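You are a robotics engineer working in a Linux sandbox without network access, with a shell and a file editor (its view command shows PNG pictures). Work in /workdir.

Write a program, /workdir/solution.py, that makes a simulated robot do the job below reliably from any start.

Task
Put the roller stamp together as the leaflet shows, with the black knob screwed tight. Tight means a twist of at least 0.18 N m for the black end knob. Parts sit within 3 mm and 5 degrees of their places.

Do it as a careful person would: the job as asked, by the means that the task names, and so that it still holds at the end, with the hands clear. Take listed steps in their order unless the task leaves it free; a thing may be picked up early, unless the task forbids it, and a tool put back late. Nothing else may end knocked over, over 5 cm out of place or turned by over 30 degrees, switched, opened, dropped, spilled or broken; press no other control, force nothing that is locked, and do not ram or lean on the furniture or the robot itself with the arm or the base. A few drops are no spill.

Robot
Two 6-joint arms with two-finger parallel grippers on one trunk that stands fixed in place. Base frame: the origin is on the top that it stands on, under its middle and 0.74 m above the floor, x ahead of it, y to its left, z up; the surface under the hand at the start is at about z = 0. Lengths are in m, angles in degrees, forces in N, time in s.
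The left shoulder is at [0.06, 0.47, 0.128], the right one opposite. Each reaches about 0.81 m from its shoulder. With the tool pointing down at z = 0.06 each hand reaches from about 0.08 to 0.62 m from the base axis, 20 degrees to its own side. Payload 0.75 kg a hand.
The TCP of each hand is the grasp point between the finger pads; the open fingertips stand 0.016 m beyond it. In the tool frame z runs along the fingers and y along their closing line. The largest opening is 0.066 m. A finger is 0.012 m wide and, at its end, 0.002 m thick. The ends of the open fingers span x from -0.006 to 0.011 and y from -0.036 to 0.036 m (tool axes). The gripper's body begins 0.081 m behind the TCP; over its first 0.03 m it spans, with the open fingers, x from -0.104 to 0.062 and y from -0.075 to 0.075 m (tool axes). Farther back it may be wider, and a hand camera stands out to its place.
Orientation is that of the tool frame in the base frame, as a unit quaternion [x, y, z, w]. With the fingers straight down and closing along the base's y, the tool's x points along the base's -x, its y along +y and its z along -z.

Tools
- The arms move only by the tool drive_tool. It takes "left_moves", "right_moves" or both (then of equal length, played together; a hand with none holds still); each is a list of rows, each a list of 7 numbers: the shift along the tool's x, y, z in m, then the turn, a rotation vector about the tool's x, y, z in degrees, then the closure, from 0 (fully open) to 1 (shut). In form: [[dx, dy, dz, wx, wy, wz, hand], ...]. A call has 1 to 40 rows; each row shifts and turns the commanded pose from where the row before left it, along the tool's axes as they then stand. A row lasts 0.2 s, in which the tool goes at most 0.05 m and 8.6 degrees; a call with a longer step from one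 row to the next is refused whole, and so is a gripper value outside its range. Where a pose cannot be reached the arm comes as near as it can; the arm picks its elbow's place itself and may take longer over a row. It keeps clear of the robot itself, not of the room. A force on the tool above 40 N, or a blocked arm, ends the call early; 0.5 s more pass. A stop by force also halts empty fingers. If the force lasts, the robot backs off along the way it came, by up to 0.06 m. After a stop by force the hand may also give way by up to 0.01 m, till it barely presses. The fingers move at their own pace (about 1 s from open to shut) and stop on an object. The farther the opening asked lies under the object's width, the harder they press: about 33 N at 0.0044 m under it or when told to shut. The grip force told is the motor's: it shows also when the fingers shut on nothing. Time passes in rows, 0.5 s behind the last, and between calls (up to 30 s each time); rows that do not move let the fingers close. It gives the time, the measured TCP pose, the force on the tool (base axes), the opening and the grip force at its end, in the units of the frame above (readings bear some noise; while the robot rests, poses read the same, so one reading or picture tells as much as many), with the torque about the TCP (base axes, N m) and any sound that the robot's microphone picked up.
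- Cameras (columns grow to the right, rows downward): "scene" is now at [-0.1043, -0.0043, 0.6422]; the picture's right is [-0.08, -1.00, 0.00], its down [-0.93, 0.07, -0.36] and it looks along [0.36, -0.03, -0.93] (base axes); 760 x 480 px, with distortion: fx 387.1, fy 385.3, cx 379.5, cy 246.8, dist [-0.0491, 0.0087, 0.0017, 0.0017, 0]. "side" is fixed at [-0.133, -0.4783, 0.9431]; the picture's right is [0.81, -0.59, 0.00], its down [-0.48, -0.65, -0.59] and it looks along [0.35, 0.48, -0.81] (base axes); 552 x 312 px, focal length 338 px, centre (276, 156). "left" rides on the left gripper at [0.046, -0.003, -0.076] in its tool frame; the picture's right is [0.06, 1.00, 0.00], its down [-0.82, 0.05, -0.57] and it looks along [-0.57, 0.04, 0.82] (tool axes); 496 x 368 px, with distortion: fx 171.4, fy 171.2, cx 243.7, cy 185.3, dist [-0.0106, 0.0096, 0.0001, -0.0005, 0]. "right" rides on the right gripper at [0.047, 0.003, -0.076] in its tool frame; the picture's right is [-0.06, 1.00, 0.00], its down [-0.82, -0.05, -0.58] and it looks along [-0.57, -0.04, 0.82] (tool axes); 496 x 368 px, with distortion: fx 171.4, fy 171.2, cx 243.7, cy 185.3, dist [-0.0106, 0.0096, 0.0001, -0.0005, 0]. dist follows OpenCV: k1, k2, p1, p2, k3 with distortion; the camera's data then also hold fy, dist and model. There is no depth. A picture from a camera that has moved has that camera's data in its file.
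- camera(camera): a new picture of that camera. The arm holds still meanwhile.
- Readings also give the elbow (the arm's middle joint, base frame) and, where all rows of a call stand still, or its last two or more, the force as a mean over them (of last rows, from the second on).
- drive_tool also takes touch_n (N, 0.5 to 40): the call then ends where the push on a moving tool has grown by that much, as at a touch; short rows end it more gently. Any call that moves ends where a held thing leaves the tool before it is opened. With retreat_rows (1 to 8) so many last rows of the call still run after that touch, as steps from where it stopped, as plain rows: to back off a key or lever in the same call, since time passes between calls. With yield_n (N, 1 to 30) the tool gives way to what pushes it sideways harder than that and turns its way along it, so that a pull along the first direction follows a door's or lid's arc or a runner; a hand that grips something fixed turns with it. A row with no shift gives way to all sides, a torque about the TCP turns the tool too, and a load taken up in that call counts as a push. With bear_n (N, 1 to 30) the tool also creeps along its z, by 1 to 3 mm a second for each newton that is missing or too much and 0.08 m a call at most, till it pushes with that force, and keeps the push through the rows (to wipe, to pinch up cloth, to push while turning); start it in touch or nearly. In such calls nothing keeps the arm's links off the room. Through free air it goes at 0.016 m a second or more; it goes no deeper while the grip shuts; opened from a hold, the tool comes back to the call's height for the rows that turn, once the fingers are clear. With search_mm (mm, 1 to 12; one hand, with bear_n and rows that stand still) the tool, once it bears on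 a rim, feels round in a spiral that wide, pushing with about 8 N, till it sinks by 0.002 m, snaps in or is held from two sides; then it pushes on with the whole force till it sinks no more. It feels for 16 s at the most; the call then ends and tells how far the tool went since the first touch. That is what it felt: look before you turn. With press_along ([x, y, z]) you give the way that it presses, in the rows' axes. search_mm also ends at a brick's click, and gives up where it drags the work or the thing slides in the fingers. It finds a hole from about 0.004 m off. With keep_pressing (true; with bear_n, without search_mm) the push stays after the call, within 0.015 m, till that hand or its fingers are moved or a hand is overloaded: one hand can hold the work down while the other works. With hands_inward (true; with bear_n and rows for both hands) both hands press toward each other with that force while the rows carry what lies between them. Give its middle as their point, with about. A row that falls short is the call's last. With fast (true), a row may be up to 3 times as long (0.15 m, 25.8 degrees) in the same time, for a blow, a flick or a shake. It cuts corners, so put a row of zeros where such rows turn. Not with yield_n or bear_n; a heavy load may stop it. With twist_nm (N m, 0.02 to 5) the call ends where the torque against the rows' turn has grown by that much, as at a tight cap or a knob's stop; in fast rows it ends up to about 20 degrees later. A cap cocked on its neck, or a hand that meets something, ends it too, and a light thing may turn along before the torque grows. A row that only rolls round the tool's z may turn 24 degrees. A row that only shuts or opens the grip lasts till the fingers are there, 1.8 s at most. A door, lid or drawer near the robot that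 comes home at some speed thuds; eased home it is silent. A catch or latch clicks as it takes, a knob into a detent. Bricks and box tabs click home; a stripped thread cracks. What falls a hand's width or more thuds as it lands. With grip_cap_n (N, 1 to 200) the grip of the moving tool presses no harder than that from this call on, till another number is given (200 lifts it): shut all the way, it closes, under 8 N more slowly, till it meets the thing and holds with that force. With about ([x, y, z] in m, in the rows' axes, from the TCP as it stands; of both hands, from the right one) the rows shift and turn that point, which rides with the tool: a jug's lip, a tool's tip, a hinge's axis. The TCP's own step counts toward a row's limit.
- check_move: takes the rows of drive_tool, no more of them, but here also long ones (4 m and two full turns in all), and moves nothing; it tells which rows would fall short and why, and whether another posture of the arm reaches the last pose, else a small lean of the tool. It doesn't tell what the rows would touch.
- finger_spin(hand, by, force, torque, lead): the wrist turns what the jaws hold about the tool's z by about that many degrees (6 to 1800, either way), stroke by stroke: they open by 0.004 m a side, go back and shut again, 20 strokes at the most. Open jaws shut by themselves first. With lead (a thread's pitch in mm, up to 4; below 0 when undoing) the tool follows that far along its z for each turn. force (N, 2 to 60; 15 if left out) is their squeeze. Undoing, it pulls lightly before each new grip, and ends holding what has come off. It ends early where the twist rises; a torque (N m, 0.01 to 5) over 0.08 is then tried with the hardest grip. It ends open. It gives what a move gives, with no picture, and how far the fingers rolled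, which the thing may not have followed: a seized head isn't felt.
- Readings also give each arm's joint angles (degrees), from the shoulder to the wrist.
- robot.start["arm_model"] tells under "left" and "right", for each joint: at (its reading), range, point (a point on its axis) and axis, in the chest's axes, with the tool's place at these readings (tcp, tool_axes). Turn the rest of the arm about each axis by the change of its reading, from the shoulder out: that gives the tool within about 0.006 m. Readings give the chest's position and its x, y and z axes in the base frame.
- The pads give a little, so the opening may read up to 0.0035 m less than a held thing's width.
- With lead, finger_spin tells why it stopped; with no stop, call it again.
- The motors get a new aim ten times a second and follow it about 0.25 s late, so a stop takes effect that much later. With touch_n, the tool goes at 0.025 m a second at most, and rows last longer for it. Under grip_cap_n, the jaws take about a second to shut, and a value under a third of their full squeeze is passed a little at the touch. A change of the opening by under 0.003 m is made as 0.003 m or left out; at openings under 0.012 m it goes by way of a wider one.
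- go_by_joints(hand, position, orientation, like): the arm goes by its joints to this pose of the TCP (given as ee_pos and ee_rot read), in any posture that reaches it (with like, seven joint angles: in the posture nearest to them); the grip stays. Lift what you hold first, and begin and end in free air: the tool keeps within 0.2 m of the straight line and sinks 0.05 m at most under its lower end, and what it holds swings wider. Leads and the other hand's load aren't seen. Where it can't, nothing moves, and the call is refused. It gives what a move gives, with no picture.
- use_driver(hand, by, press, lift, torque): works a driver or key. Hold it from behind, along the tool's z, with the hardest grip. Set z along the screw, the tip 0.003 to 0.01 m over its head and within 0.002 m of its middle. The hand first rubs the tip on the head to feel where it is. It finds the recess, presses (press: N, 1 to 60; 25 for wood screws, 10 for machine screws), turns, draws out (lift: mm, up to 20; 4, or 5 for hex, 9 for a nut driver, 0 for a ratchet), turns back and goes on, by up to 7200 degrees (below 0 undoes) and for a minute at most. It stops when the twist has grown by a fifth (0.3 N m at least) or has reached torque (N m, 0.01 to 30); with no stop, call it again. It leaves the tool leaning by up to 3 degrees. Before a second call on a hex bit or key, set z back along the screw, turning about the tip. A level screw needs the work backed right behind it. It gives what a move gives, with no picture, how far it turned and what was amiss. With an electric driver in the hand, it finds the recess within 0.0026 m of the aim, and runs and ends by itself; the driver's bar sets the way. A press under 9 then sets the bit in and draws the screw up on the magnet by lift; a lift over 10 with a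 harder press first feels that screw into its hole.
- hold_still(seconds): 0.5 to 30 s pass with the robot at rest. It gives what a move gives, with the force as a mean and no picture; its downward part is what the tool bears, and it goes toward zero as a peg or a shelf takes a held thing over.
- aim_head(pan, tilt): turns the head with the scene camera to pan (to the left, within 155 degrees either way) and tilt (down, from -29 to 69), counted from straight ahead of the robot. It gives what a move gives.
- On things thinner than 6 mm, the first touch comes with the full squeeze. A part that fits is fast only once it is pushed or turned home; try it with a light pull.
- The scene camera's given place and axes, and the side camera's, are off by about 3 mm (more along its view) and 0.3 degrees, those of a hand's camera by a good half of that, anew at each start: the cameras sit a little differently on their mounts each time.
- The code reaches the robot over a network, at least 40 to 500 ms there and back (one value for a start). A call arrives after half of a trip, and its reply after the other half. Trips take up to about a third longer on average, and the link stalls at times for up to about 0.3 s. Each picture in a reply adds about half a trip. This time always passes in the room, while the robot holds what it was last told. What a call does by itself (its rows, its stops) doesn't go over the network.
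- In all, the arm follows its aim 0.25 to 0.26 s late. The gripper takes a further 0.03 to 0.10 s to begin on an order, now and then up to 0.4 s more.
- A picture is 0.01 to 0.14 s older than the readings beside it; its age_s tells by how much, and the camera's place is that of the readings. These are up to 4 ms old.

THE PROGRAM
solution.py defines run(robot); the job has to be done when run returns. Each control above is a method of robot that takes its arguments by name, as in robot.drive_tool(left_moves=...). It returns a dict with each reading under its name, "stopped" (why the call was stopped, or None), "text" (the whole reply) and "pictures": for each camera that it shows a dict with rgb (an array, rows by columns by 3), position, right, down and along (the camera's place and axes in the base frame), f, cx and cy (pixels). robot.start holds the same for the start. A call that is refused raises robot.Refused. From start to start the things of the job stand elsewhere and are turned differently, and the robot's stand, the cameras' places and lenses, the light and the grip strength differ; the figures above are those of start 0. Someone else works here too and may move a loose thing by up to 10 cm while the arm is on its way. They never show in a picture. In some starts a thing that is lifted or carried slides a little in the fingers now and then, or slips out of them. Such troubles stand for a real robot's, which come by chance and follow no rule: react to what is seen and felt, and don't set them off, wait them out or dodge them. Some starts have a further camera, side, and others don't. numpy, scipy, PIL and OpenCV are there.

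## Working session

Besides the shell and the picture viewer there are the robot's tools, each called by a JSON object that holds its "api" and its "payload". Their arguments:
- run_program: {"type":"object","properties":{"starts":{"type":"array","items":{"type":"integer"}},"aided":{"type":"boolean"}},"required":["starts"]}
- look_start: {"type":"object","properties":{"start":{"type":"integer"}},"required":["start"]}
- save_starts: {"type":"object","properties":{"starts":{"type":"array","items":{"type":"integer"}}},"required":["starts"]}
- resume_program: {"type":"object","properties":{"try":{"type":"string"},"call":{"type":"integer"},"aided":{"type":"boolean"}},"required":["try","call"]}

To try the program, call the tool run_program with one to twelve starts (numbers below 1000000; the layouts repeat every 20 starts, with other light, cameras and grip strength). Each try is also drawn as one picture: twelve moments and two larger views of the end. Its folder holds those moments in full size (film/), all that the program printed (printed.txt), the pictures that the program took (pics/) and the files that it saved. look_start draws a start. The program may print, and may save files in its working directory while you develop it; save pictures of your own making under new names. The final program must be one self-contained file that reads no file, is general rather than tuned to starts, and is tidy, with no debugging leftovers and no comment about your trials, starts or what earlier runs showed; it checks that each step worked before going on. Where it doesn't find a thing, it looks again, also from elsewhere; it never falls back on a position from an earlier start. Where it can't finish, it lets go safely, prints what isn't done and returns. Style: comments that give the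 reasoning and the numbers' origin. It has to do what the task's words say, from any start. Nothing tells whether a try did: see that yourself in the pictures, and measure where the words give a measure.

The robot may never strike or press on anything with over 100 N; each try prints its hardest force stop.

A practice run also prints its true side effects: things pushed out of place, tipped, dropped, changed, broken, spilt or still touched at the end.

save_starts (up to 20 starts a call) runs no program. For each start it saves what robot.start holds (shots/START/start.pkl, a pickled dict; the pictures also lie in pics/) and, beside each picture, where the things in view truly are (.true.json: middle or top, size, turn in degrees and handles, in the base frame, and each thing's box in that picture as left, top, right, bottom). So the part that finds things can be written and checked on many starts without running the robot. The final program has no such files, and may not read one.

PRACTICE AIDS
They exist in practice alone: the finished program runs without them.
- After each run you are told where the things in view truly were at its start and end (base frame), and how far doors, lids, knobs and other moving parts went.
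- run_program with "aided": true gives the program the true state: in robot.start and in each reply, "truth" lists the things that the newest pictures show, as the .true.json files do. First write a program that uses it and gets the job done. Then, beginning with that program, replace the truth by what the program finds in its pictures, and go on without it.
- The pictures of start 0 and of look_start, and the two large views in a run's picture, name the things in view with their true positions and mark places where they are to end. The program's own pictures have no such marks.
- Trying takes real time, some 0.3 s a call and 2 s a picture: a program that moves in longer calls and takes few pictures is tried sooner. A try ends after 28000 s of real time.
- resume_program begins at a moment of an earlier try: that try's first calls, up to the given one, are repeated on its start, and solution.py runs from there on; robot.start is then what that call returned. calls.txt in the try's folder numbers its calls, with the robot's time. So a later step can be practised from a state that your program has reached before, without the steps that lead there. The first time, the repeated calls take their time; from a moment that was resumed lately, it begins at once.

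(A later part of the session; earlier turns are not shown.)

View /workdir/tmp/a.png

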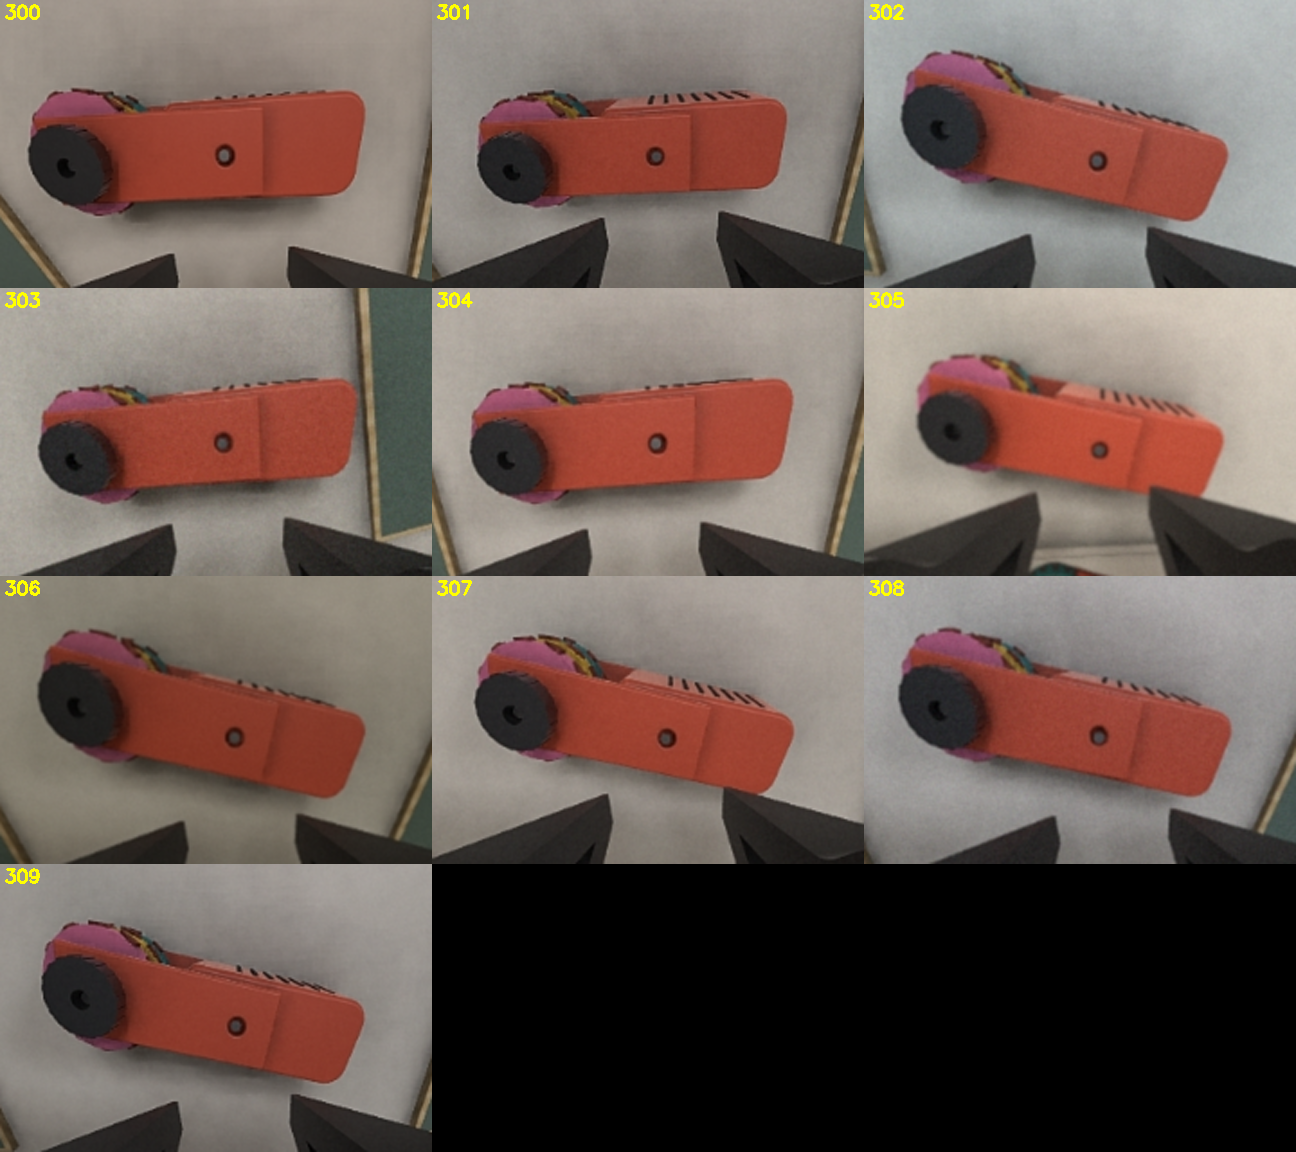

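View /workdir/runs/037_start305/film.png

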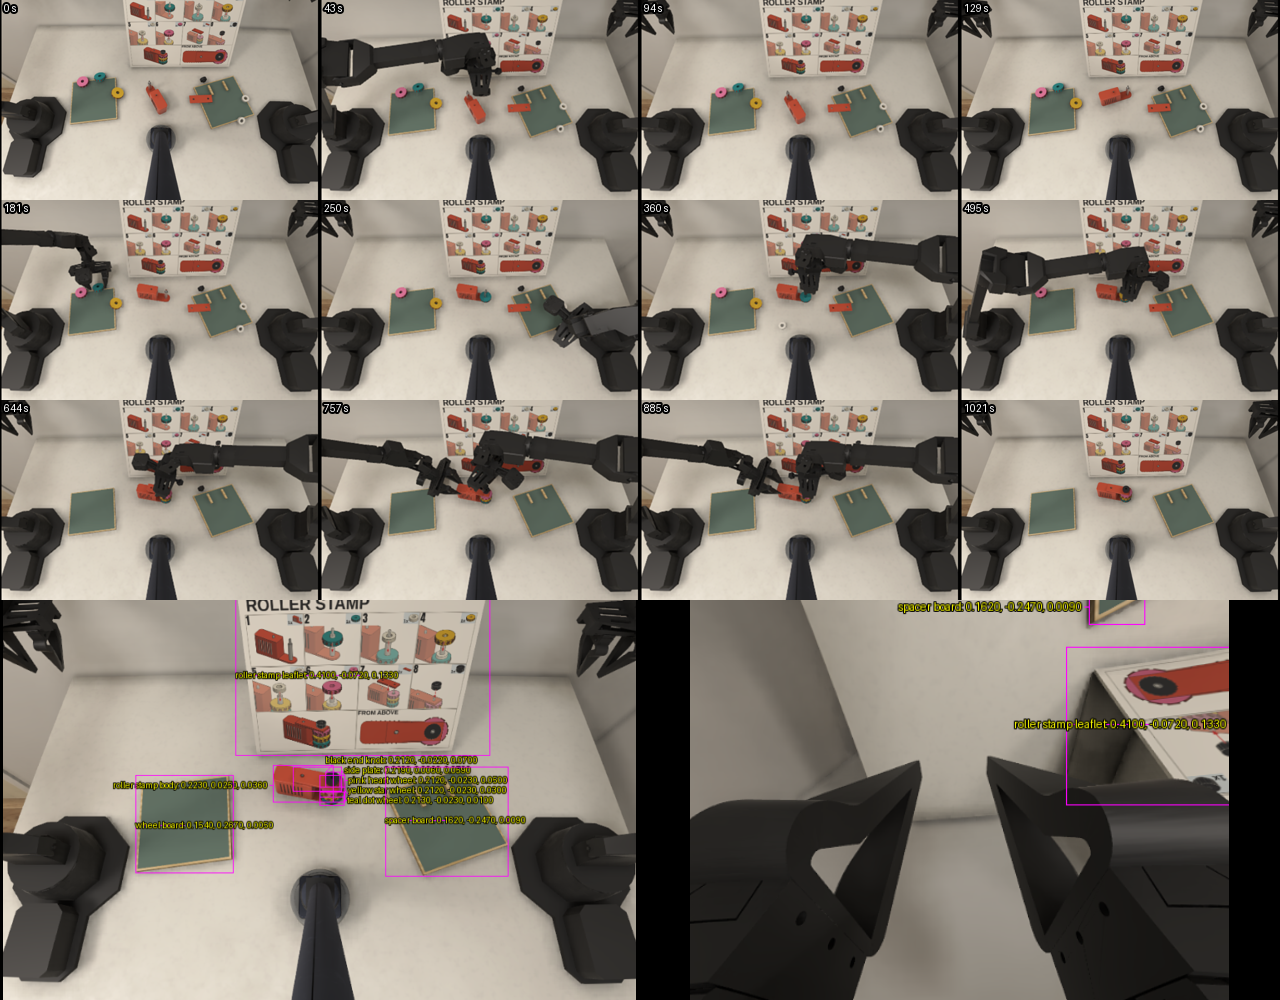

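{"api": "run_program", "payload": {"starts": [4000,4021,4042,4063,4084,4105,4126,4147,4168,4189], "aided": false}}

```text
start 4000: the program ran to its end; ended at 978 s after 686 calls; force stops 0; side effects: none; picture: runs/038_start4000/film.png
truly, at the start (base frame, m): roller stamp body middle [0.267, 0.052, 0.036], turned -32.0 degrees; teal dot wheel middle [0.351, 0.267, 0.015], turned -30.0 degrees; white spacer middle [0.171, -0.209, 0.013], turned -77.0 degrees; yellow star wheel middle [0.267, 0.265, 0.015], turned 95.0 degrees; white spacer middle [0.185, -0.273, 0.013], turned -63.0 degrees; pink heart wheel middle [0.177, 0.303, 0.014], turned -147.0 degrees; side plate middle [0.297, -0.158, 0.019], turned 108.0 degrees; black end knob middle [0.294, -0.268, 0.017], turned -13.0 degrees; spacer board middle [0.242, -0.193, 0.009], turned -82.0 degrees; wheel board middle [0.268, 0.234, 0.005], turned -94.0 degrees; roller stamp leaflet middle [0.485, -0.017, 0.133], turned -88.0 degrees
truly, at the end (base frame, m): roller stamp body middle [0.22, 0.026, 0.036], turned -100.0 degrees; teal dot wheel middle [0.212, -0.021, 0.01], turned -33.0 degrees; white spacer middle [0.213, -0.021, 0.04], turned 78.0 degrees; yellow star wheel middle [0.213, -0.021, 0.03], turned -156.0 degrees; white spacer middle [0.213, -0.021, 0.02], turned 4.0 degrees; pink heart wheel middle [0.213, -0.021, 0.05], turned 129.0 degrees; side plate middle [0.217, 0.008, 0.059], turned -100.0 degrees; black end knob middle [0.213, -0.021, 0.07], turned -96.0 degrees; wheel board middle [0.268, 0.234, 0.005], turned -94.0 degrees; spacer board middle [0.241, -0.193, 0.009], turned -82.0 degrees
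Mishap: the knob isn't on the stud.
Done: the stamp is together, and the knob took 0.28 N m.

start 4021: the program ran to its end; ended at 394 s after 210 calls; force stops 0; side effects: none; picture: runs/038_start4021/film.png
truly, at the start (base frame, m): roller stamp body middle [0.187, 0.054, 0.036], turned -142.0 degrees; teal dot wheel middle [0.203, 0.326, 0.014], turned -66.0 degrees; white spacer middle [0.274, -0.16, 0.01], turned 66.0 degrees; yellow star wheel middle [0.337, 0.296, 0.015], turned 105.0 degrees; white spacer middle [0.297, -0.254, 0.013], turned -113.0 degrees; pink heart wheel middle [0.217, 0.189, 0.015], turned -140.0 degrees; side plate middle [0.201, -0.217, 0.012], turned 59.0 degrees; black end knob middle [0.181, -0.332, 0.017], turned -66.0 degrees; roller stamp leaflet middle [0.519, -0.103, 0.133], turned -90.0 degrees; spacer board middle [0.254, -0.256, 0.009], turned -94.0 degrees; wheel board middle [0.262, 0.225, 0.005], turned -95.0 degrees
truly, at the end (base frame, m): roller stamp body middle [0.187, 0.054, 0.036], turned -142.0 degrees; teal dot wheel middle [0.203, 0.326, 0.014], turned -66.0 degrees; white spacer middle [0.274, -0.16, 0.01], turned 66.0 degrees; yellow star wheel middle [0.337, 0.296, 0.015], turned 105.0 degrees; white spacer middle [0.297, -0.254, 0.013], turned -113.0 degrees; pink heart wheel middle [0.217, 0.189, 0.015], turned -140.0 degrees; side plate middle [0.201, -0.217, 0.012], turned 59.0 degrees; black end knob middle [0.181, -0.332, 0.017], turned -66.0 degrees; spacer board middle [0.254, -0.256, 0.009], turned -94.0 degrees; wheel board middle [0.262, 0.225, 0.005], turned -95.0 degrees; roller stamp leaflet middle [0.519, -0.103, 0.133], turned -90.0 degrees
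Mishap: the body is no longer where it was.
Mishap: the body is no longer where it was.
Mishap: the body is no longer where it was.
Mishap: the body is no longer where it was.
Mishap: the body is no longer where it was.
Mishap: the body is no longer where it was.
Mishap: the body is no longer where it was.
Mishap: the body is no longer where it was.
Mishap: the body is no longer where it was.
Mishap: the body is no longer where it was.
Mishap: the body is no longer where it was.
Mishap: the body is no longer where it was.
Mishap: the body is no longer where it was.
Not done: still to go on, in this order: teal wheel, first spacer, yellow wheel, second spacer, pink wheel, side plate, knob.

start 4042: the program ran to its end; ended at 853 s after 642 calls; force stops 0; side effects: none; picture: runs/038_start4042/film.png
truly, at the start (base frame, m): roller stamp body middle [0.186, 0.035, 0.036], turned 102.0 degrees; teal dot wheel middle [0.219, 0.206, 0.014], turned 115.0 degrees; white spacer middle [0.242, -0.281, 0.013], turned 21.0 degrees; yellow star wheel middle [0.293, 0.232, 0.015], turned -171.0 degrees; white spacer middle [0.118, -0.271, 0.013], turned 134.0 degrees; pink heart wheel middle [0.185, 0.336, 0.015], turned -17.0 degrees; side plate middle [0.193, -0.141, 0.012], turned -144.0 degrees; black end knob middle [0.154, -0.226, 0.017], turned 83.0 degrees; wheel board middle [0.216, 0.302, 0.005], turned -78.0 degrees; spacer board middle [0.205, -0.193, 0.009], turned -97.0 degrees; roller stamp leaflet middle [0.462, 0.043, 0.133], turned -91.0 degrees
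truly, at the end (base frame, m): roller stamp body middle [0.223, 0.037, 0.036], turned -102.0 degrees; teal dot wheel middle [0.213, -0.011, 0.01], turned 93.0 degrees; white spacer middle [0.213, -0.011, 0.04], turned 58.0 degrees; yellow star wheel middle [0.213, -0.011, 0.03], turned 33.0 degrees; white spacer middle [0.213, -0.01, 0.02], turned -159.0 degrees; pink heart wheel middle [0.213, -0.011, 0.05], turned -65.0 degrees; side plate middle [0.219, 0.018, 0.059], turned 78.0 degrees; black end knob middle [0.213, -0.01, 0.07], turned 83.0 degrees; wheel board middle [0.216, 0.302, 0.005], turned -78.0 degrees; spacer board middle [0.205, -0.193, 0.009], turned -97.0 degrees
Done: the stamp is together, and the knob took 0.28 N m.

start 4063: the program ran to its end; ended at 1034 s after 746 calls; force stops 0; side effects: none; picture: runs/038_start4063/film.png
truly, at the start (base frame, m): roller stamp body middle [0.163, -0.046, 0.036], turned -125.0 degrees; teal dot wheel middle [0.24, 0.143, 0.015], turned -173.0 degrees; white spacer middle [0.21, -0.21, 0.013], turned -147.0 degrees; yellow star wheel middle [0.165, 0.263, 0.015], turned 140.0 degrees; white spacer middle [0.268, -0.371, 0.013], turned -11.0 degrees; pink heart wheel middle [0.139, 0.178, 0.015], turned 113.0 degrees; side plate middle [0.116, -0.27, 0.01], turned -51.0 degrees; black end knob middle [0.214, -0.309, 0.017], turned 75.0 degrees; spacer board middle [0.214, -0.286, 0.009], turned -86.0 degrees; bearing board middle [0.45, 0.36, 0.689], turned -90.0 degrees; wheel board middle [0.224, 0.194, 0.005], turned -88.0 degrees; brass bearing block middle [0.375, 0.28, 0.696], turned -93.0 degrees
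truly, at the end (base frame, m): roller stamp body middle [0.218, 0.015, 0.036], turned -102.0 degrees; teal dot wheel middle [0.208, -0.032, 0.01], turned -15.0 degrees; white spacer middle [0.207, -0.032, 0.02], turned -138.0 degrees; yellow star wheel middle [0.207, -0.032, 0.03], turned -126.0 degrees; white spacer middle [0.207, -0.032, 0.04], turned 97.0 degrees; pink heart wheel middle [0.208, -0.032, 0.05], turned -104.0 degrees; side plate middle [0.213, -0.004, 0.059], turned 77.0 degrees; black end knob middle [0.207, -0.032, 0.07], turned 111.0 degrees; spacer board middle [0.215, -0.286, 0.009], turned -86.0 degrees; wheel board middle [0.224, 0.194, 0.005], turned -88.0 degrees
Mishap: the knob isn't in its place.
Done: the stamp is together, and the knob took 0.29 N m.

start 4084: the program ran to its end; ended at 865 s after 659 calls; force stops 0; side effects: none; picture: runs/038_start4084/film.png
truly, at the start (base frame, m): roller stamp body middle [0.246, -0.053, 0.036], turned -19.0 degrees; teal dot wheel middle [0.208, 0.317, 0.015], turned 73.0 degrees; white spacer middle [0.34, -0.178, 0.013], turned 150.0 degrees; yellow star wheel middle [0.362, 0.213, 0.012], turned 166.0 degrees; white spacer middle [0.343, -0.23, 0.013], turned -175.0 degrees; pink heart wheel middle [0.209, 0.135, 0.012], turned 27.0 degrees; side plate middle [0.199, -0.191, 0.012], turned 108.0 degrees; black end knob middle [0.355, -0.301, 0.012], turned 71.0 degrees; spacer board middle [0.268, -0.22, 0.009], turned -107.0 degrees; wheel board middle [0.263, 0.231, 0.005], turned -95.0 degrees
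truly, at the end (base frame, m): roller stamp body middle [0.216, 0.017, 0.036], turned -97.0 degrees; teal dot wheel middle [0.21, -0.031, 0.01], turned 154.0 degrees; white spacer middle [0.21, -0.031, 0.02], turned 167.0 degrees; yellow star wheel middle [0.21, -0.031, 0.03], turned -121.0 degrees; white spacer middle [0.21, -0.031, 0.04], turned -160.0 degrees; pink heart wheel middle [0.21, -0.031, 0.05], turned 25.0 degrees; side plate middle [0.213, -0.002, 0.059], turned -96.0 degrees; black end knob middle [0.21, -0.031, 0.07], turned 95.0 degrees; wheel board middle [0.263, 0.231, 0.005], turned -95.0 degrees; spacer board middle [0.265, -0.222, 0.009], turned -106.0 degrees
Done: the stamp is together, and the knob took 0.35 N m.

start 4105: the program ran to its end; ended at 1007 s after 713 calls; force stops 0; side effects: none; picture: runs/038_start4105/film.png
truly, at the start (base frame, m): roller stamp body middle [0.163, 0.023, 0.036], turned 28.0 degrees; teal dot wheel middle [0.253, 0.254, 0.013], turned 26.0 degrees; white spacer middle [0.168, -0.327, 0.013], turned 85.0 degrees; yellow star wheel middle [0.181, 0.174, 0.013], turned -174.0 degrees; white spacer middle [0.08, -0.299, 0.011], turned -168.0 degrees; pink heart wheel middle [0.228, 0.32, 0.015], turned 170.0 degrees; side plate middle [0.164, -0.152, 0.012], turned 94.0 degrees; black end knob middle [0.248, -0.169, 0.012], turned -71.0 degrees; spacer board middle [0.16, -0.241, 0.009], turned -71.0 degrees; wheel board middle [0.154, 0.266, 0.005], turned -82.0 degrees; roller stamp leaflet middle [0.41, -0.072, 0.133], turned -88.0 degrees
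truly, at the end (base frame, m): roller stamp body middle [0.222, 0.025, 0.036], turned -98.0 degrees; teal dot wheel middle [0.214, -0.023, 0.01], turned -170.0 degrees; white spacer middle [0.214, -0.023, 0.02], turned -15.0 degrees; yellow star wheel middle [0.215, -0.023, 0.03], turned -35.0 degrees; pink heart wheel middle [0.215, -0.022, 0.05], turned 171.0 degrees; side plate middle [0.219, 0.006, 0.059], turned 81.0 degrees; black end knob middle [0.215, -0.023, 0.07], turned 142.0 degrees; wheel board middle [0.154, 0.267, 0.005], turned -82.0 degrees; spacer board middle [0.158, -0.245, 0.009], turned -71.0 degrees; roller stamp leaflet middle [0.41, -0.072, 0.133], turned -88.0 degrees
Done: the stamp is together, and the knob took 0.28 N m.

start 4126: the program ran to its end; ended at 1041 s after 719 calls; force stops 0; side effects: none; picture: runs/038_start4126/film.png
truly, at the start (base frame, m): roller stamp body middle [0.281, -0.018, 0.036], turned -40.0 degrees; teal dot wheel middle [0.184, 0.145, 0.014], turned -7.0 degrees; white spacer middle [0.324, -0.322, 0.009], turned -117.0 degrees; yellow star wheel middle [0.193, 0.305, 0.015], turned 109.0 degrees; white spacer middle [0.26, -0.264, 0.013], turned 85.0 degrees; pink heart wheel middle [0.323, 0.246, 0.015], turned -10.0 degrees; side plate middle [0.338, -0.171, 0.008], turned -83.0 degrees; black end knob middle [0.196, -0.363, 0.008], turned -140.0 degrees; spacer board middle [0.243, -0.231, 0.009], turned -83.0 degrees; wheel board middle [0.241, 0.234, 0.005], turned -96.0 degrees; bearing board middle [0.5, 0.41, 0.689], turned -90.0 degrees; brass bearing block middle [0.425, 0.33, 0.696], turned -93.0 degrees
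truly, at the end (base frame, m): roller stamp body middle [0.22, 0.024, 0.036], turned -95.0 degrees; teal dot wheel middle [0.216, -0.024, 0.01], turned -8.0 degrees; white spacer middle [0.216, -0.024, 0.04], turned -128.0 degrees; yellow star wheel middle [0.216, -0.023, 0.03], turned -164.0 degrees; white spacer middle [0.216, -0.024, 0.02], turned 113.0 degrees; pink heart wheel middle [0.216, -0.023, 0.05], turned 164.0 degrees; side plate middle [0.218, 0.005, 0.059], turned 85.0 degrees; black end knob middle [0.216, -0.024, 0.07], turned 26.0 degrees; spacer board middle [0.243, -0.231, 0.009], turned -83.0 degrees; wheel board middle [0.241, 0.234, 0.005], turned -96.0 degrees
Done: the stamp is together, and the knob took 0.30 N m.

start 4147: the program ran to its end; ended at 986 s after 773 calls; force stops 0; side effects: none; picture: runs/038_start4147/film.png
truly, at the start (base frame, m): roller stamp body middle [0.215, 0.048, 0.036], turned -26.0 degrees; teal dot wheel middle [0.335, 0.2, 0.015], turned -87.0 degrees; white spacer middle [0.219, -0.334, 0.013], turned 38.0 degrees; yellow star wheel middle [0.189, 0.164, 0.015], turned 87.0 degrees; white spacer middle [0.281, -0.194, 0.013], turned 136.0 degrees; pink heart wheel middle [0.167, 0.316, 0.015], turned -176.0 degrees; side plate middle [0.341, -0.246, 0.019], turned -92.0 degrees; black end knob middle [0.269, -0.29, 0.017], turned 158.0 degrees; wheel board middle [0.257, 0.256, 0.005], turned -82.0 degrees; spacer board middle [0.274, -0.262, 0.009], turned -98.0 degrees
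truly, at the end (base frame, m): roller stamp body middle [0.223, 0.014, 0.036], turned -97.0 degrees; teal dot wheel middle [0.217, -0.034, 0.01], turned 85.0 degrees; white spacer middle [0.216, -0.034, 0.04], turned 130.0 degrees; yellow star wheel middle [0.217, -0.034, 0.03], turned -58.0 degrees; white spacer middle [0.217, -0.034, 0.02], turned 171.0 degrees; pink heart wheel middle [0.217, -0.033, 0.05], turned 112.0 degrees; side plate middle [0.22, -0.005, 0.059], turned 82.0 degrees; black end knob middle [0.217, -0.034, 0.07], turned -140.0 degrees; spacer board middle [0.275, -0.26, 0.009], turned -98.0 degrees; wheel board middle [0.257, 0.256, 0.005], turned -82.0 degrees
Done: the stamp is together, and the knob took 0.29 N m.

start 4168: the program ran to its end; ended at 1183 s after 834 calls; force stops 0; side effects: none; picture: runs/038_start4168/film.png
truly, at the start (base frame, m): roller stamp body middle [0.227, -0.038, 0.036], turned 105.0 degrees; teal dot wheel middle [0.193, 0.314, 0.015], turned -74.0 degrees; white spacer middle [0.258, -0.302, 0.013], turned 147.0 degrees; yellow star wheel middle [0.338, 0.161, 0.015], turned -100.0 degrees; white spacer middle [0.168, -0.298, 0.01], turned 165.0 degrees; pink heart wheel middle [0.258, 0.17, 0.015], turned 171.0 degrees; side plate middle [0.249, -0.237, 0.012], turned -165.0 degrees; black end knob middle [0.302, -0.154, 0.017], turned -49.0 degrees; spacer board middle [0.266, -0.235, 0.009], turned -91.0 degrees; wheel board middle [0.264, 0.228, 0.005], turned -94.0 degrees
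truly, at the end (base frame, m): roller stamp body middle [0.213, 0.015, 0.036], turned -102.0 degrees; teal dot wheel middle [0.203, -0.032, 0.01], turned -129.0 degrees; white spacer middle [0.204, -0.032, 0.02], turned 149.0 degrees; yellow star wheel middle [0.203, -0.032, 0.03], turned -67.0 degrees; white spacer middle [0.203, -0.032, 0.04], turned 17.0 degrees; pink heart wheel middle [0.204, -0.032, 0.05], turned -32.0 degrees; side plate middle [0.21, -0.005, 0.059], turned -101.0 degrees; black end knob middle [0.204, -0.032, 0.07], turned -41.0 degrees; spacer board middle [0.267, -0.235, 0.009], turned -91.0 degrees; wheel board middle [0.264, 0.228, 0.005], turned -94.0 degrees
Mishap: the right hand was stopped: stopped in row 8 (right hand): the held thing left the tool; the commanded pose is now the measured one.
Looking for something in the way: the side plate isn't to be found.
Looking for something in the way: the side plate isn't to be found.
Mishap: nothing seems to be in the way of the side plate.
Looking for something in the way: the side plate can't be got at.
Mishap: the right hand was stopped: stopped in row 11 (right hand): the held thing left the tool; the commanded pose is now the measured one.
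Mishap: the right hand was stopped: stopped in row 15 (right hand): the held thing left the tool; the commanded pose is now the measured one.
Done: the stamp is together, and the knob took 0.29 N m.

start 4189: the program ran to its end; ended at 859 s after 688 calls; force stops 0; side effects: none; picture: runs/038_start4189/film.png
truly, at the start (base frame, m): roller stamp body middle [0.211, -0.006, 0.036], turned 4.0 degrees; teal dot wheel middle [0.2, 0.205, 0.015], turned -15.0 degrees; white spacer middle [0.306, -0.282, 0.013], turned -45.0 degrees; yellow star wheel middle [0.152, 0.315, 0.015], turned 168.0 degrees; white spacer middle [0.304, -0.123, 0.013], turned -138.0 degrees; pink heart wheel middle [0.127, 0.213, 0.015], turned -170.0 degrees; side plate middle [0.237, -0.106, 0.01], turned -89.0 degrees; black end knob middle [0.211, -0.222, 0.017], turned -117.0 degrees; roller stamp leaflet middle [0.467, 0.125, 0.133], turned -92.0 degrees; spacer board middle [0.241, -0.206, 0.009], turned -88.0 degrees; wheel board middle [0.207, 0.262, 0.005], turned -87.0 degrees
truly, at the end (base frame, m): roller stamp body middle [0.222, 0.034, 0.036], turned -96.0 degrees; teal dot wheel middle [0.217, -0.014, 0.01], turned 112.0 degrees; white spacer middle [0.217, -0.014, 0.04], turned 31.0 degrees; yellow star wheel middle [0.217, -0.014, 0.03], turned 145.0 degrees; white spacer middle [0.217, -0.014, 0.02], turned -107.0 degrees; pink heart wheel middle [0.217, -0.014, 0.05], turned 119.0 degrees; side plate middle [0.22, 0.014, 0.059], turned 85.0 degrees; black end knob middle [0.217, -0.014, 0.07], turned 142.0 degrees; wheel board middle [0.207, 0.262, 0.005], turned -87.0 degrees; spacer board middle [0.241, -0.206, 0.009], turned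 -88.0 degrees; roller stamp leaflet middle [0.467, 0.125, 0.133], turned -92.0 degrees
Done: the stamp is together, and the knob took 0.28 N m.
```

{"api": "run_program", "payload": {"starts": [5010,5031,5052,5073,5094,5115,5136,5157,5178,5199], "aided": false}}

```text
start 5010: the program ran to its end; ended at 869 s after 657 calls; force stops 0; side effects: none; picture: runs/039_start5010/film.png
truly, at the start (base frame, m): roller stamp body middle [0.175, -0.02, 0.036], turned -40.0 degrees; teal dot wheel middle [0.124, 0.286, 0.015], turned 22.0 degrees; white spacer middle [0.228, -0.285, 0.013], turned -26.0 degrees; yellow star wheel middle [0.272, 0.223, 0.015], turned -100.0 degrees; white spacer middle [0.155, -0.329, 0.013], turned 112.0 degrees; pink heart wheel middle [0.266, 0.145, 0.013], turned 53.0 degrees; side plate middle [0.265, -0.172, 0.02], turned 58.0 degrees; black end knob middle [0.13, -0.213, 0.017], turned 33.0 degrees; spacer board middle [0.213, -0.224, 0.009], turned -71.0 degrees; wheel board middle [0.216, 0.232, 0.005], turned -77.0 degrees; roller stamp leaflet middle [0.446, -0.002, 0.133], turned -91.0 degrees
truly, at the end (base frame, m): roller stamp body middle [0.219, 0.015, 0.036], turned -101.0 degrees; teal dot wheel middle [0.21, -0.033, 0.01], turned 120.0 degrees; white spacer middle [0.21, -0.032, 0.02], turned -29.0 degrees; yellow star wheel middle [0.21, -0.032, 0.03], turned 4.0 degrees; white spacer middle [0.21, -0.032, 0.04], turned -46.0 degrees; pink heart wheel middle [0.21, -0.032, 0.05], turned -135.0 degrees; side plate middle [0.216, -0.004, 0.059], turned 79.0 degrees; black end knob middle [0.21, -0.033, 0.07], turned 177.0 degrees; wheel board middle [0.216, 0.232, 0.005], turned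 -77.0 degrees; spacer board middle [0.213, -0.224, 0.009], turned -71.0 degrees
Mishap: the right hand was stopped: stopped in row 1 (right hand): the held thing left the tool; the commanded pose is now the measured one.
Done: the stamp is together, and the knob took 0.29 N m.

start 5031: the program ran to its end; ended at 889 s after 691 calls; force stops 0; side effects: none; picture: runs/039_start5031/film.png
truly, at the start (base frame, m): roller stamp body middle [0.262, 0.017, 0.036], turned -8.0 degrees; teal dot wheel middle [0.357, 0.204, 0.012], turned 170.0 degrees; white spacer middle [0.35, -0.217, 0.011], turned 44.0 degrees; yellow star wheel middle [0.307, 0.306, 0.015], turned 160.0 degrees; white spacer middle [0.209, -0.269, 0.013], turned -79.0 degrees; pink heart wheel middle [0.253, 0.221, 0.015], turned 97.0 degrees; side plate middle [0.281, -0.203, 0.017], turned 79.0 degrees; black end knob middle [0.284, -0.333, 0.017], turned 148.0 degrees; wheel board middle [0.247, 0.283, 0.005], turned -77.0 degrees; spacer board middle [0.262, -0.254, 0.009], turned -79.0 degrees; roller stamp leaflet middle [0.507, -0.041, 0.133], turned -91.0 degrees
truly, at the end (base frame, m): roller stamp body middle [0.215, 0.022, 0.036], turned -97.0 degrees; teal dot wheel middle [0.209, -0.025, 0.01], turned -77.0 degrees; white spacer middle [0.209, -0.025, 0.04], turned -24.0 degrees; yellow star wheel middle [0.209, -0.025, 0.03], turned 135.0 degrees; white spacer middle [0.209, -0.025, 0.02], turned -35.0 degrees; pink heart wheel middle [0.21, -0.026, 0.05], turned 163.0 degrees; side plate middle [0.213, 0.003, 0.059], turned -97.0 degrees; black end knob middle [0.209, -0.026, 0.07], turned -60.0 degrees; wheel board middle [0.246, 0.283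, 0.005], turned -77.0 degrees; spacer board middle [0.264, -0.249, 0.009], turned -80.0 degrees
Done: the stamp is together, and the knob took 0.26 N m.

start 5052: the program ran to its end; ended at 779 s after 608 calls; force stops 0; side effects: none; picture: runs/039_start5052/film.png
truly, at the start (base frame, m): roller stamp body middle [0.137, -0.062, 0.036], turned -148.0 degrees; teal dot wheel middle [0.177, 0.174, 0.015], turned 130.0 degrees; white spacer middle [0.173, -0.288, 0.013], turned 61.0 degrees; yellow star wheel middle [0.26, 0.334, 0.015], turned -97.0 degrees; white spacer middle [0.203, -0.194, 0.013], turned -78.0 degrees; pink heart wheel middle [0.127, 0.3, 0.015], turned 129.0 degrees; side plate middle [0.246, -0.177, 0.012], turned -116.0 degrees; black end knob middle [0.154, -0.208, 0.017], turned -54.0 degrees; spacer board middle [0.238, -0.225, 0.009], turned -88.0 degrees; wheel board middle [0.219, 0.268, 0.005], turned -79.0 degrees
truly, at the end (base frame, m): roller stamp body middle [0.213, 0.016, 0.036], turned -102.0 degrees; teal dot wheel middle [0.203, -0.031, 0.01], turned -103.0 degrees; white spacer middle [0.203, -0.031, 0.02], turned 118.0 degrees; yellow star wheel middle [0.202, -0.031, 0.03], turned -29.0 degrees; white spacer middle [0.202, -0.031, 0.04], turned -5.0 degrees; pink heart wheel middle [0.203, -0.031, 0.05], turned 101.0 degrees; side plate middle [0.208, -0.004, 0.059], turned -102.0 degrees; black end knob middle [0.202, -0.031, 0.07], turned -62.0 degrees; wheel board middle [0.219, 0.268, 0.005], turned -79.0 degrees; spacer board middle [0.238, -0.225, 0.009], turned -88.0 degrees
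Done: the stamp is together, and the knob took 0.28 N m.

start 5073: the program ran to its end; ended at 867 s after 658 calls; force stops 0; side effects: none; picture: runs/039_start5073/film.png
truly, at the start (base frame, m): roller stamp body middle [0.205, -0.043, 0.036], turned 87.0 degrees; teal dot wheel middle [0.299, 0.145, 0.015], turned 29.0 degrees; white spacer middle [0.173, -0.286, 0.013], turned 33.0 degrees; yellow star wheel middle [0.347, 0.262, 0.013], turned 2.0 degrees; white spacer middle [0.301, -0.362, 0.013], turned 128.0 degrees; pink heart wheel middle [0.194, 0.147, 0.015], turned 66.0 degrees; side plate middle [0.29, -0.24, 0.019], turned -25.0 degrees; black end knob middle [0.247, -0.337, 0.017], turned 96.0 degrees; spacer board middle [0.251, -0.281, 0.009], turned -84.0 degrees; roller stamp leaflet middle [0.472, -0.158, 0.133], turned -91.0 degrees; wheel board middle [0.237, 0.197, 0.005], turned -100.0 degrees
truly, at the end (base frame, m): roller stamp body middle [0.206, 0.017, 0.036], turned -99.0 degrees; teal dot wheel middle [0.198, -0.031, 0.01], turned -133.0 degrees; white spacer middle [0.198, -0.031, 0.02], turned 18.0 degrees; yellow star wheel middle [0.198, -0.031, 0.03], turned 80.0 degrees; white spacer middle [0.198, -0.031, 0.04], turned 78.0 degrees; pink heart wheel middle [0.198, -0.031, 0.05], turned -170.0 degrees; side plate middle [0.203, -0.002, 0.059], turned -99.0 degrees; black end knob middle [0.198, -0.031, 0.07], turned 10.0 degrees; spacer board middle [0.251, -0.281, 0.009], turned -84.0 degrees; roller stamp leaflet middle [0.472, -0.158, 0.133], turned -91.0 degrees; wheel board middle [0.239, 0.195, 0.005], turned -99.0 degrees
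Done: the stamp is together, and the knob took 0.26 N m.

start 5094: the program ran to its end; ended at 1294 s after 728 calls; force stops 0; side effects: none; picture: runs/039_start5094/film.png
truly, at the start (base frame, m): roller stamp body middle [0.173, 0.008, 0.036], turned -71.0 degrees; teal dot wheel middle [0.168, 0.155, 0.015], turned 126.0 degrees; white spacer middle [0.097, -0.307, 0.013], turned 97.0 degrees; yellow star wheel middle [0.112, 0.268, 0.015], turned 64.0 degrees; white spacer middle [0.178, -0.152, 0.011], turned -141.0 degrees; pink heart wheel middle [0.07, 0.188, 0.015], turned -3.0 degrees; side plate middle [0.268, -0.261, 0.01], turned 170.0 degrees; black end knob middle [0.18, -0.254, 0.017], turned -177.0 degrees; spacer board middle [0.169, -0.246, 0.009], turned -92.0 degrees; roller stamp leaflet middle [0.391, 0.0, 0.133], turned -88.0 degrees; wheel board middle [0.153, 0.197, 0.005], turned -80.0 degrees
truly, at the end (base frame, m): roller stamp body middle [0.22, 0.021, 0.036], turned -101.0 degrees; teal dot wheel middle [0.21, -0.027, 0.01], turned -132.0 degrees; white spacer middle [0.21, -0.027, 0.02], turned -33.0 degrees; yellow star wheel middle [0.21, -0.027, 0.03], turned 165.0 degrees; white spacer middle [0.21, -0.027, 0.04], turned -146.0 degrees; pink heart wheel middle [0.21, -0.027, 0.05], turned 108.0 degrees; side plate middle [0.216, 0.001, 0.059], turned 79.0 degrees; black end knob middle [0.21, -0.026, 0.07], turned 168.0 degrees; spacer board middle [0.168, -0.246, 0.009], turned -92.0 degrees; wheel board middle [0.156, 0.201, 0.005], turned -81.0 degrees
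Done: the stamp is together, and the knob took 0.32 N m.

start 5115: the program ran to its end; ended at 912 s after 720 calls; force stops 0; side effects: none; picture: runs/039_start5115/film.png
truly, at the start (base frame, m): roller stamp body middle [0.236, 0.054, 0.036], turned 51.0 degrees; teal dot wheel middle [0.282, 0.215, 0.015], turned 77.0 degrees; white spacer middle [0.132, -0.156, 0.013], turned -121.0 degrees; yellow star wheel middle [0.183, 0.381, 0.015], turned -79.0 degrees; white spacer middle [0.195, -0.203, 0.013], turned -140.0 degrees; pink heart wheel middle [0.136, 0.284, 0.015], turned -21.0 degrees; side plate middle [0.313, -0.175, 0.016], turned -12.0 degrees; black end knob middle [0.203, -0.11, 0.017], turned 64.0 degrees; wheel board middle [0.222, 0.308, 0.005], turned -96.0 degrees; roller stamp leaflet middle [0.472, -0.087, 0.133], turned -90.0 degrees; spacer board middle [0.231, -0.15, 0.009], turned -60.0 degrees
truly, at the end (base frame, m): roller stamp body middle [0.201, 0.036, 0.036], turned -97.0 degrees; teal dot wheel middle [0.195, -0.012, 0.01], turned 157.0 degrees; white spacer middle [0.195, -0.012, 0.04], turned -49.0 degrees; yellow star wheel middle [0.195, -0.012, 0.03], turned -139.0 degrees; white spacer middle [0.195, -0.012, 0.02], turned -120.0 degrees; pink heart wheel middle [0.196, -0.012, 0.05], turned -79.0 degrees; side plate middle [0.199, 0.017, 0.059], turned -97.0 degrees; black end knob middle [0.195, -0.012, 0.07], turned -70.0 degrees; wheel board middle [0.221, 0.305, 0.005], turned -95.0 degrees; spacer board middle [0.232, -0.152, 0.009], turned -59.0 degrees; roller stamp leaflet middle [0.472, -0.087, 0.133], turned -90.0 degrees
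Done: the stamp is together, and the knob took 0.34 N m.

start 5136: the program ran to its end; ended at 1040 s after 700 calls; force stops 0; side effects: none; picture: runs/039_start5136/film.png
truly, at the start (base frame, m): roller stamp body middle [0.27, 0.058, 0.036], turned 51.0 degrees; teal dot wheel middle [0.183, 0.258, 0.015], turned -18.0 degrees; white spacer middle [0.235, -0.181, 0.013], turned -163.0 degrees; yellow star wheel middle [0.271, 0.327, 0.015], turned 145.0 degrees; white spacer middle [0.164, -0.263, 0.012], turned -27.0 degrees; pink heart wheel middle [0.196, 0.342, 0.015], turned 82.0 degrees; side plate middle [0.337, -0.194, 0.014], turned -144.0 degrees; black end knob middle [0.272, -0.093, 0.012], turned -25.0 degrees; spacer board middle [0.238, -0.192, 0.009], turned -112.0 degrees; wheel board middle [0.268, 0.317, 0.005], turned -94.0 degrees; roller stamp leaflet middle [0.53, 0.022, 0.133], turned -91.0 degrees
truly, at the end (base frame, m): roller stamp body middle [0.223, 0.03, 0.036], turned -101.0 degrees; teal dot wheel middle [0.213, -0.017, 0.01], turned -50.0 degrees; white spacer middle [0.213, -0.017, 0.02], turned 29.0 degrees; yellow star wheel middle [0.214, -0.017, 0.03], turned -115.0 degrees; white spacer middle [0.214, -0.017, 0.04], turned -21.0 degrees; pink heart wheel middle [0.213, -0.017, 0.05], turned 25.0 degrees; side plate middle [0.219, 0.011, 0.059], turned -102.0 degrees; black end knob middle [0.213, -0.017, 0.07], turned -140.0 degrees; wheel board middle [0.268, 0.317, 0.005], turned -94.0 degrees; spacer board middle [0.24, -0.193, 0.009], turned -113.0 degrees
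Mishap: the left hand was stopped: stopped in row 2 (left hand): the held thing left the tool; the commanded pose is now the measured one.
Done: the stamp is together, and the knob took 0.29 N m.

start 5157: the program ran to its end; ended at 977 s after 754 calls; force stops 0; side effects: none; picture: runs/039_start5157/film.png
truly, at the start (base frame, m): roller stamp body middle [0.177, -0.089, 0.036], turned -141.0 degrees; teal dot wheel middle [0.235, 0.106, 0.015], turned -105.0 degrees; white spacer middle [0.212, -0.235, 0.013], turned -91.0 degrees; yellow star wheel middle [0.129, 0.089, 0.012], turned -101.0 degrees; white spacer middle [0.222, -0.296, 0.013], turned -12.0 degrees; pink heart wheel middle [0.13, 0.203, 0.015], turned -141.0 degrees; side plate middle [0.22, -0.224, 0.02], turned -68.0 degrees; black end knob middle [0.285, -0.346, 0.017], turned -111.0 degrees; spacer board middle [0.223, -0.285, 0.009], turned -91.0 degrees; wheel board middle [0.205, 0.19, 0.005], turned -90.0 degrees
truly, at the end (base frame, m): roller stamp body middle [0.216, 0.001, 0.036], turned -96.0 degrees; teal dot wheel middle [0.211, -0.047, 0.01], turned 93.0 degrees; yellow star wheel middle [0.212, -0.047, 0.03], turned 83.0 degrees; white spacer middle [0.211, -0.048, 0.02], turned 165.0 degrees; pink heart wheel middle [0.212, -0.048, 0.05], turned 47.0 degrees; side plate middle [0.214, -0.018, 0.059], turned 84.0 degrees; black end knob middle [0.211, -0.047, 0.07], turned 75.0 degrees; spacer board middle [0.223, -0.285, 0.009], turned -91.0 degrees; wheel board middle [0.205, 0.19, 0.005], turned -90.0 degrees; roller stamp leaflet middle [0.459, -0.049, 0.133], turned -90.0 degrees
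Looking for something in the way: the second spacer isn't to be found.
Done: the stamp is together, and the knob took 0.29 N m.

start 5178: the program ran to its end; ended at 11 s after 10 calls; force stops 0; side effects: none; picture: runs/039_start5178/film.png
truly, at the start (base frame, m): roller stamp body middle [0.246, -0.038, 0.036], turned -99.0 degrees; teal dot wheel middle [0.239, 0.334, 0.015], turned 41.0 degrees; white spacer middle [0.212, -0.248, 0.013], turned -176.0 degrees; yellow star wheel middle [0.372, 0.316, 0.012], turned 45.0 degrees; white spacer middle [0.364, -0.326, 0.004], turned 7.0 degrees; pink heart wheel middle [0.33, 0.213, 0.015], turned -130.0 degrees; side plate middle [0.284, -0.194, 0.01], turned 49.0 degrees; black end knob middle [0.201, -0.299, 0.017], turned -102.0 degrees; spacer board middle [0.237, -0.286, 0.009], turned -100.0 degrees; wheel board middle [0.261, 0.26, 0.005], turned -99.0 degrees; bearing board middle [0.5, 0.41, 0.689], turned -90.0 degrees
truly, at the end (base frame, m): roller stamp body middle [0.246, -0.038, 0.036], turned -99.0 degrees; teal dot wheel middle [0.239, 0.334, 0.015], turned 41.0 degrees; white spacer middle [0.212, -0.248, 0.013], turned -176.0 degrees; yellow star wheel middle [0.372, 0.316, 0.012], turned 45.0 degrees; white spacer middle [0.364, -0.326, 0.004], turned 7.0 degrees; pink heart wheel middle [0.33, 0.213, 0.015], turned -130.0 degrees; side plate middle [0.284, -0.194, 0.01], turned 49.0 degrees; black end knob middle [0.201, -0.299, 0.017], turned -102.0 degrees; spacer board middle [0.237, -0.286, 0.009], turned -100.0 degrees; wheel board middle [0.261, 0.26, 0.005], turned -99.0 degrees
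Can't begin: the boards, the leaflet or the body aren't to be seen.
Not done: still to go on, in this order: teal wheel, first spacer, yellow wheel, second spacer, pink wheel, side plate, knob.

start 5199: the program ran to its end; ended at 1008 s after 671 calls; force stops 0; side effects: none; picture: runs/039_start5199/film.png
truly, at the start (base frame, m): roller stamp body middle [0.17, 0.05, 0.036], turned 167.0 degrees; teal dot wheel middle [0.243, 0.225, 0.015], turned 85.0 degrees; white spacer middle [0.314, -0.258, 0.01], turned 168.0 degrees; yellow star wheel middle [0.232, 0.333, 0.015], turned 43.0 degrees; white spacer middle [0.135, -0.192, 0.013], turned -60.0 degrees; pink heart wheel middle [0.147, 0.299, 0.015], turned 121.0 degrees; side plate middle [0.257, -0.106, 0.015], turned -63.0 degrees; black end knob middle [0.121, -0.283, 0.011], turned -149.0 degrees; spacer board middle [0.204, -0.183, 0.009], turned -79.0 degrees; wheel board middle [0.205, 0.248, 0.005], turned -87.0 degrees
truly, at the end (base frame, m): roller stamp body middle [0.226, 0.023, 0.036], turned -99.0 degrees; teal dot wheel middle [0.218, -0.025, 0.01], turned 161.0 degrees; white spacer middle [0.218, -0.025, 0.04], turned 112.0 degrees; yellow star wheel middle [0.218, -0.025, 0.03], turned -67.0 degrees; white spacer middle [0.218, -0.025, 0.02], turned -51.0 degrees; pink heart wheel middle [0.218, -0.025, 0.05], turned 109.0 degrees; side plate middle [0.223, 0.003, 0.059], turned 81.0 degrees; black end knob middle [0.218, -0.025, 0.07], turned 116.0 degrees; wheel board middle [0.201, 0.247, 0.005], turned -87.0 degrees; spacer board middle [0.204, -0.182, 0.009], turned -79.0 degrees
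Done: the stamp is together, and the knob took 0.29 N m.
```

```bash
cd /workdir; ls runs/039_start5178/pics; ls runs/038_start4021/pics | sort -n | grep png | tr '\n' ' '; sed -n 40,80p runs/038_start4021/calls.txt | tr '\n' ';'; ls dev shots | head -80
```

```text
000_left.json
000_left.png
000_right.json
000_right.png
000_scene.json
000_scene.png
000_side.json
000_side.png
004_scene.json
004_scene.png
006_scene.json
006_scene.png
008_scene.json
008_scene.png
000_left.png 000_right.png 000_scene.png 000_side.png 005_scene.png 007_left.png 010_left.png 012_left.png 015_left.png 017_left.png 020_left.png 023_left.png 026_left.png 028_left.png 032_right.png 035_right.png 037_right.png 040_right.png 042_right.png 045_right.png 048_right.png 051_right.png 053_right.png 058_left.png 064_left.png 072_scene.png 074_left.png 079_left.png 088_scene.png 091_left.png 095_left.png 103_scene.png 105_left.png 110_left.png 118_scene.png 120_left.png 124_left.png 131_scene.png 134_left.png 137_left.png 145_scene.png 147_left.png 151_left.png 159_scene.png 161_left.png 165_left.png 173_scene.png 175_left.png 179_left.png 187_scene.png 189_left.png 193_left.png 201_scene.png 203_left.png 207_left.png 215_scene.png 217_left.png 221_left.png 229_scene.png 231_left.png 234_left.png 40 84.8 s drive_tool;41 85.0 s camera;42 89.4 s drive_tool;43 89.5 s camera;44 96.5 s drive_tool;45 100.6 s drive_tool;46 101.5 s drive_tool;47 101.6 s camera;48 103.3 s drive_tool;49 106.6 s drive_tool;50 107.5 s drive_tool;51 107.8 s camera;52 109.0 s drive_tool;53 110.0 s drive_tool;54 111.4 s drive_tool;55 112.3 s drive_tool;56 119.0 s drive_tool;57 120.2 s aim_head;58 120.3 s camera;59 126.0 s drive_tool;60 126.1 s camera;61 127.4 s drive_tool;62 130.7 s drive_tool;63 131.6 s drive_tool;64 131.8 s camera;65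 133.1 s drive_tool;66 134.1 s drive_tool;67 135.4 s drive_tool;68 136.3 s drive_tool;69 143.1 s drive_tool;70 144.3 s aim_head;71 144.4 s camera;72 149.9 s drive_tool;73 150.8 s drive_tool;74 150.9 s camera;75 152.2 s drive_tool;76 157.1 s drive_tool;77 157.3 s camera;78 158.4 s drive_tool;79 159.5 s drive_tool;80 160.8 s drive_tool;dev:
backl.py
build.py
col.py
dbg.py
e1.py
e2.py
e3.py
e4.py
ed.py
ends.py
fing.py
fing2.py
fitbody.py
fitkin.py
fitplay.py
go.py
k1.py
k2.py
k3.py
k4.py
kf.py
kin.py
lag.py
lay.py
lg.py
lib0.py
lib1.py
load.py
mont.py
mv.py
off.py
ov.py
pecks.py
pre.py
r1.py
r10.py
r2.py
r3.py
r4.py
r5.py
r6.py
r7.py
r8.py
r9.py
t1.py
t10.py
t11.py
t12.py
t13.py
t2.py
t3.py
t4.py
t5.py
t6.py
t7.py
t8.py
t9.py
vis0.py
z1.py
z2.py
z3.py
z4.py

shots:
0
1
10
11
12
13
14
15
16
17
18
19
2
3
4
```

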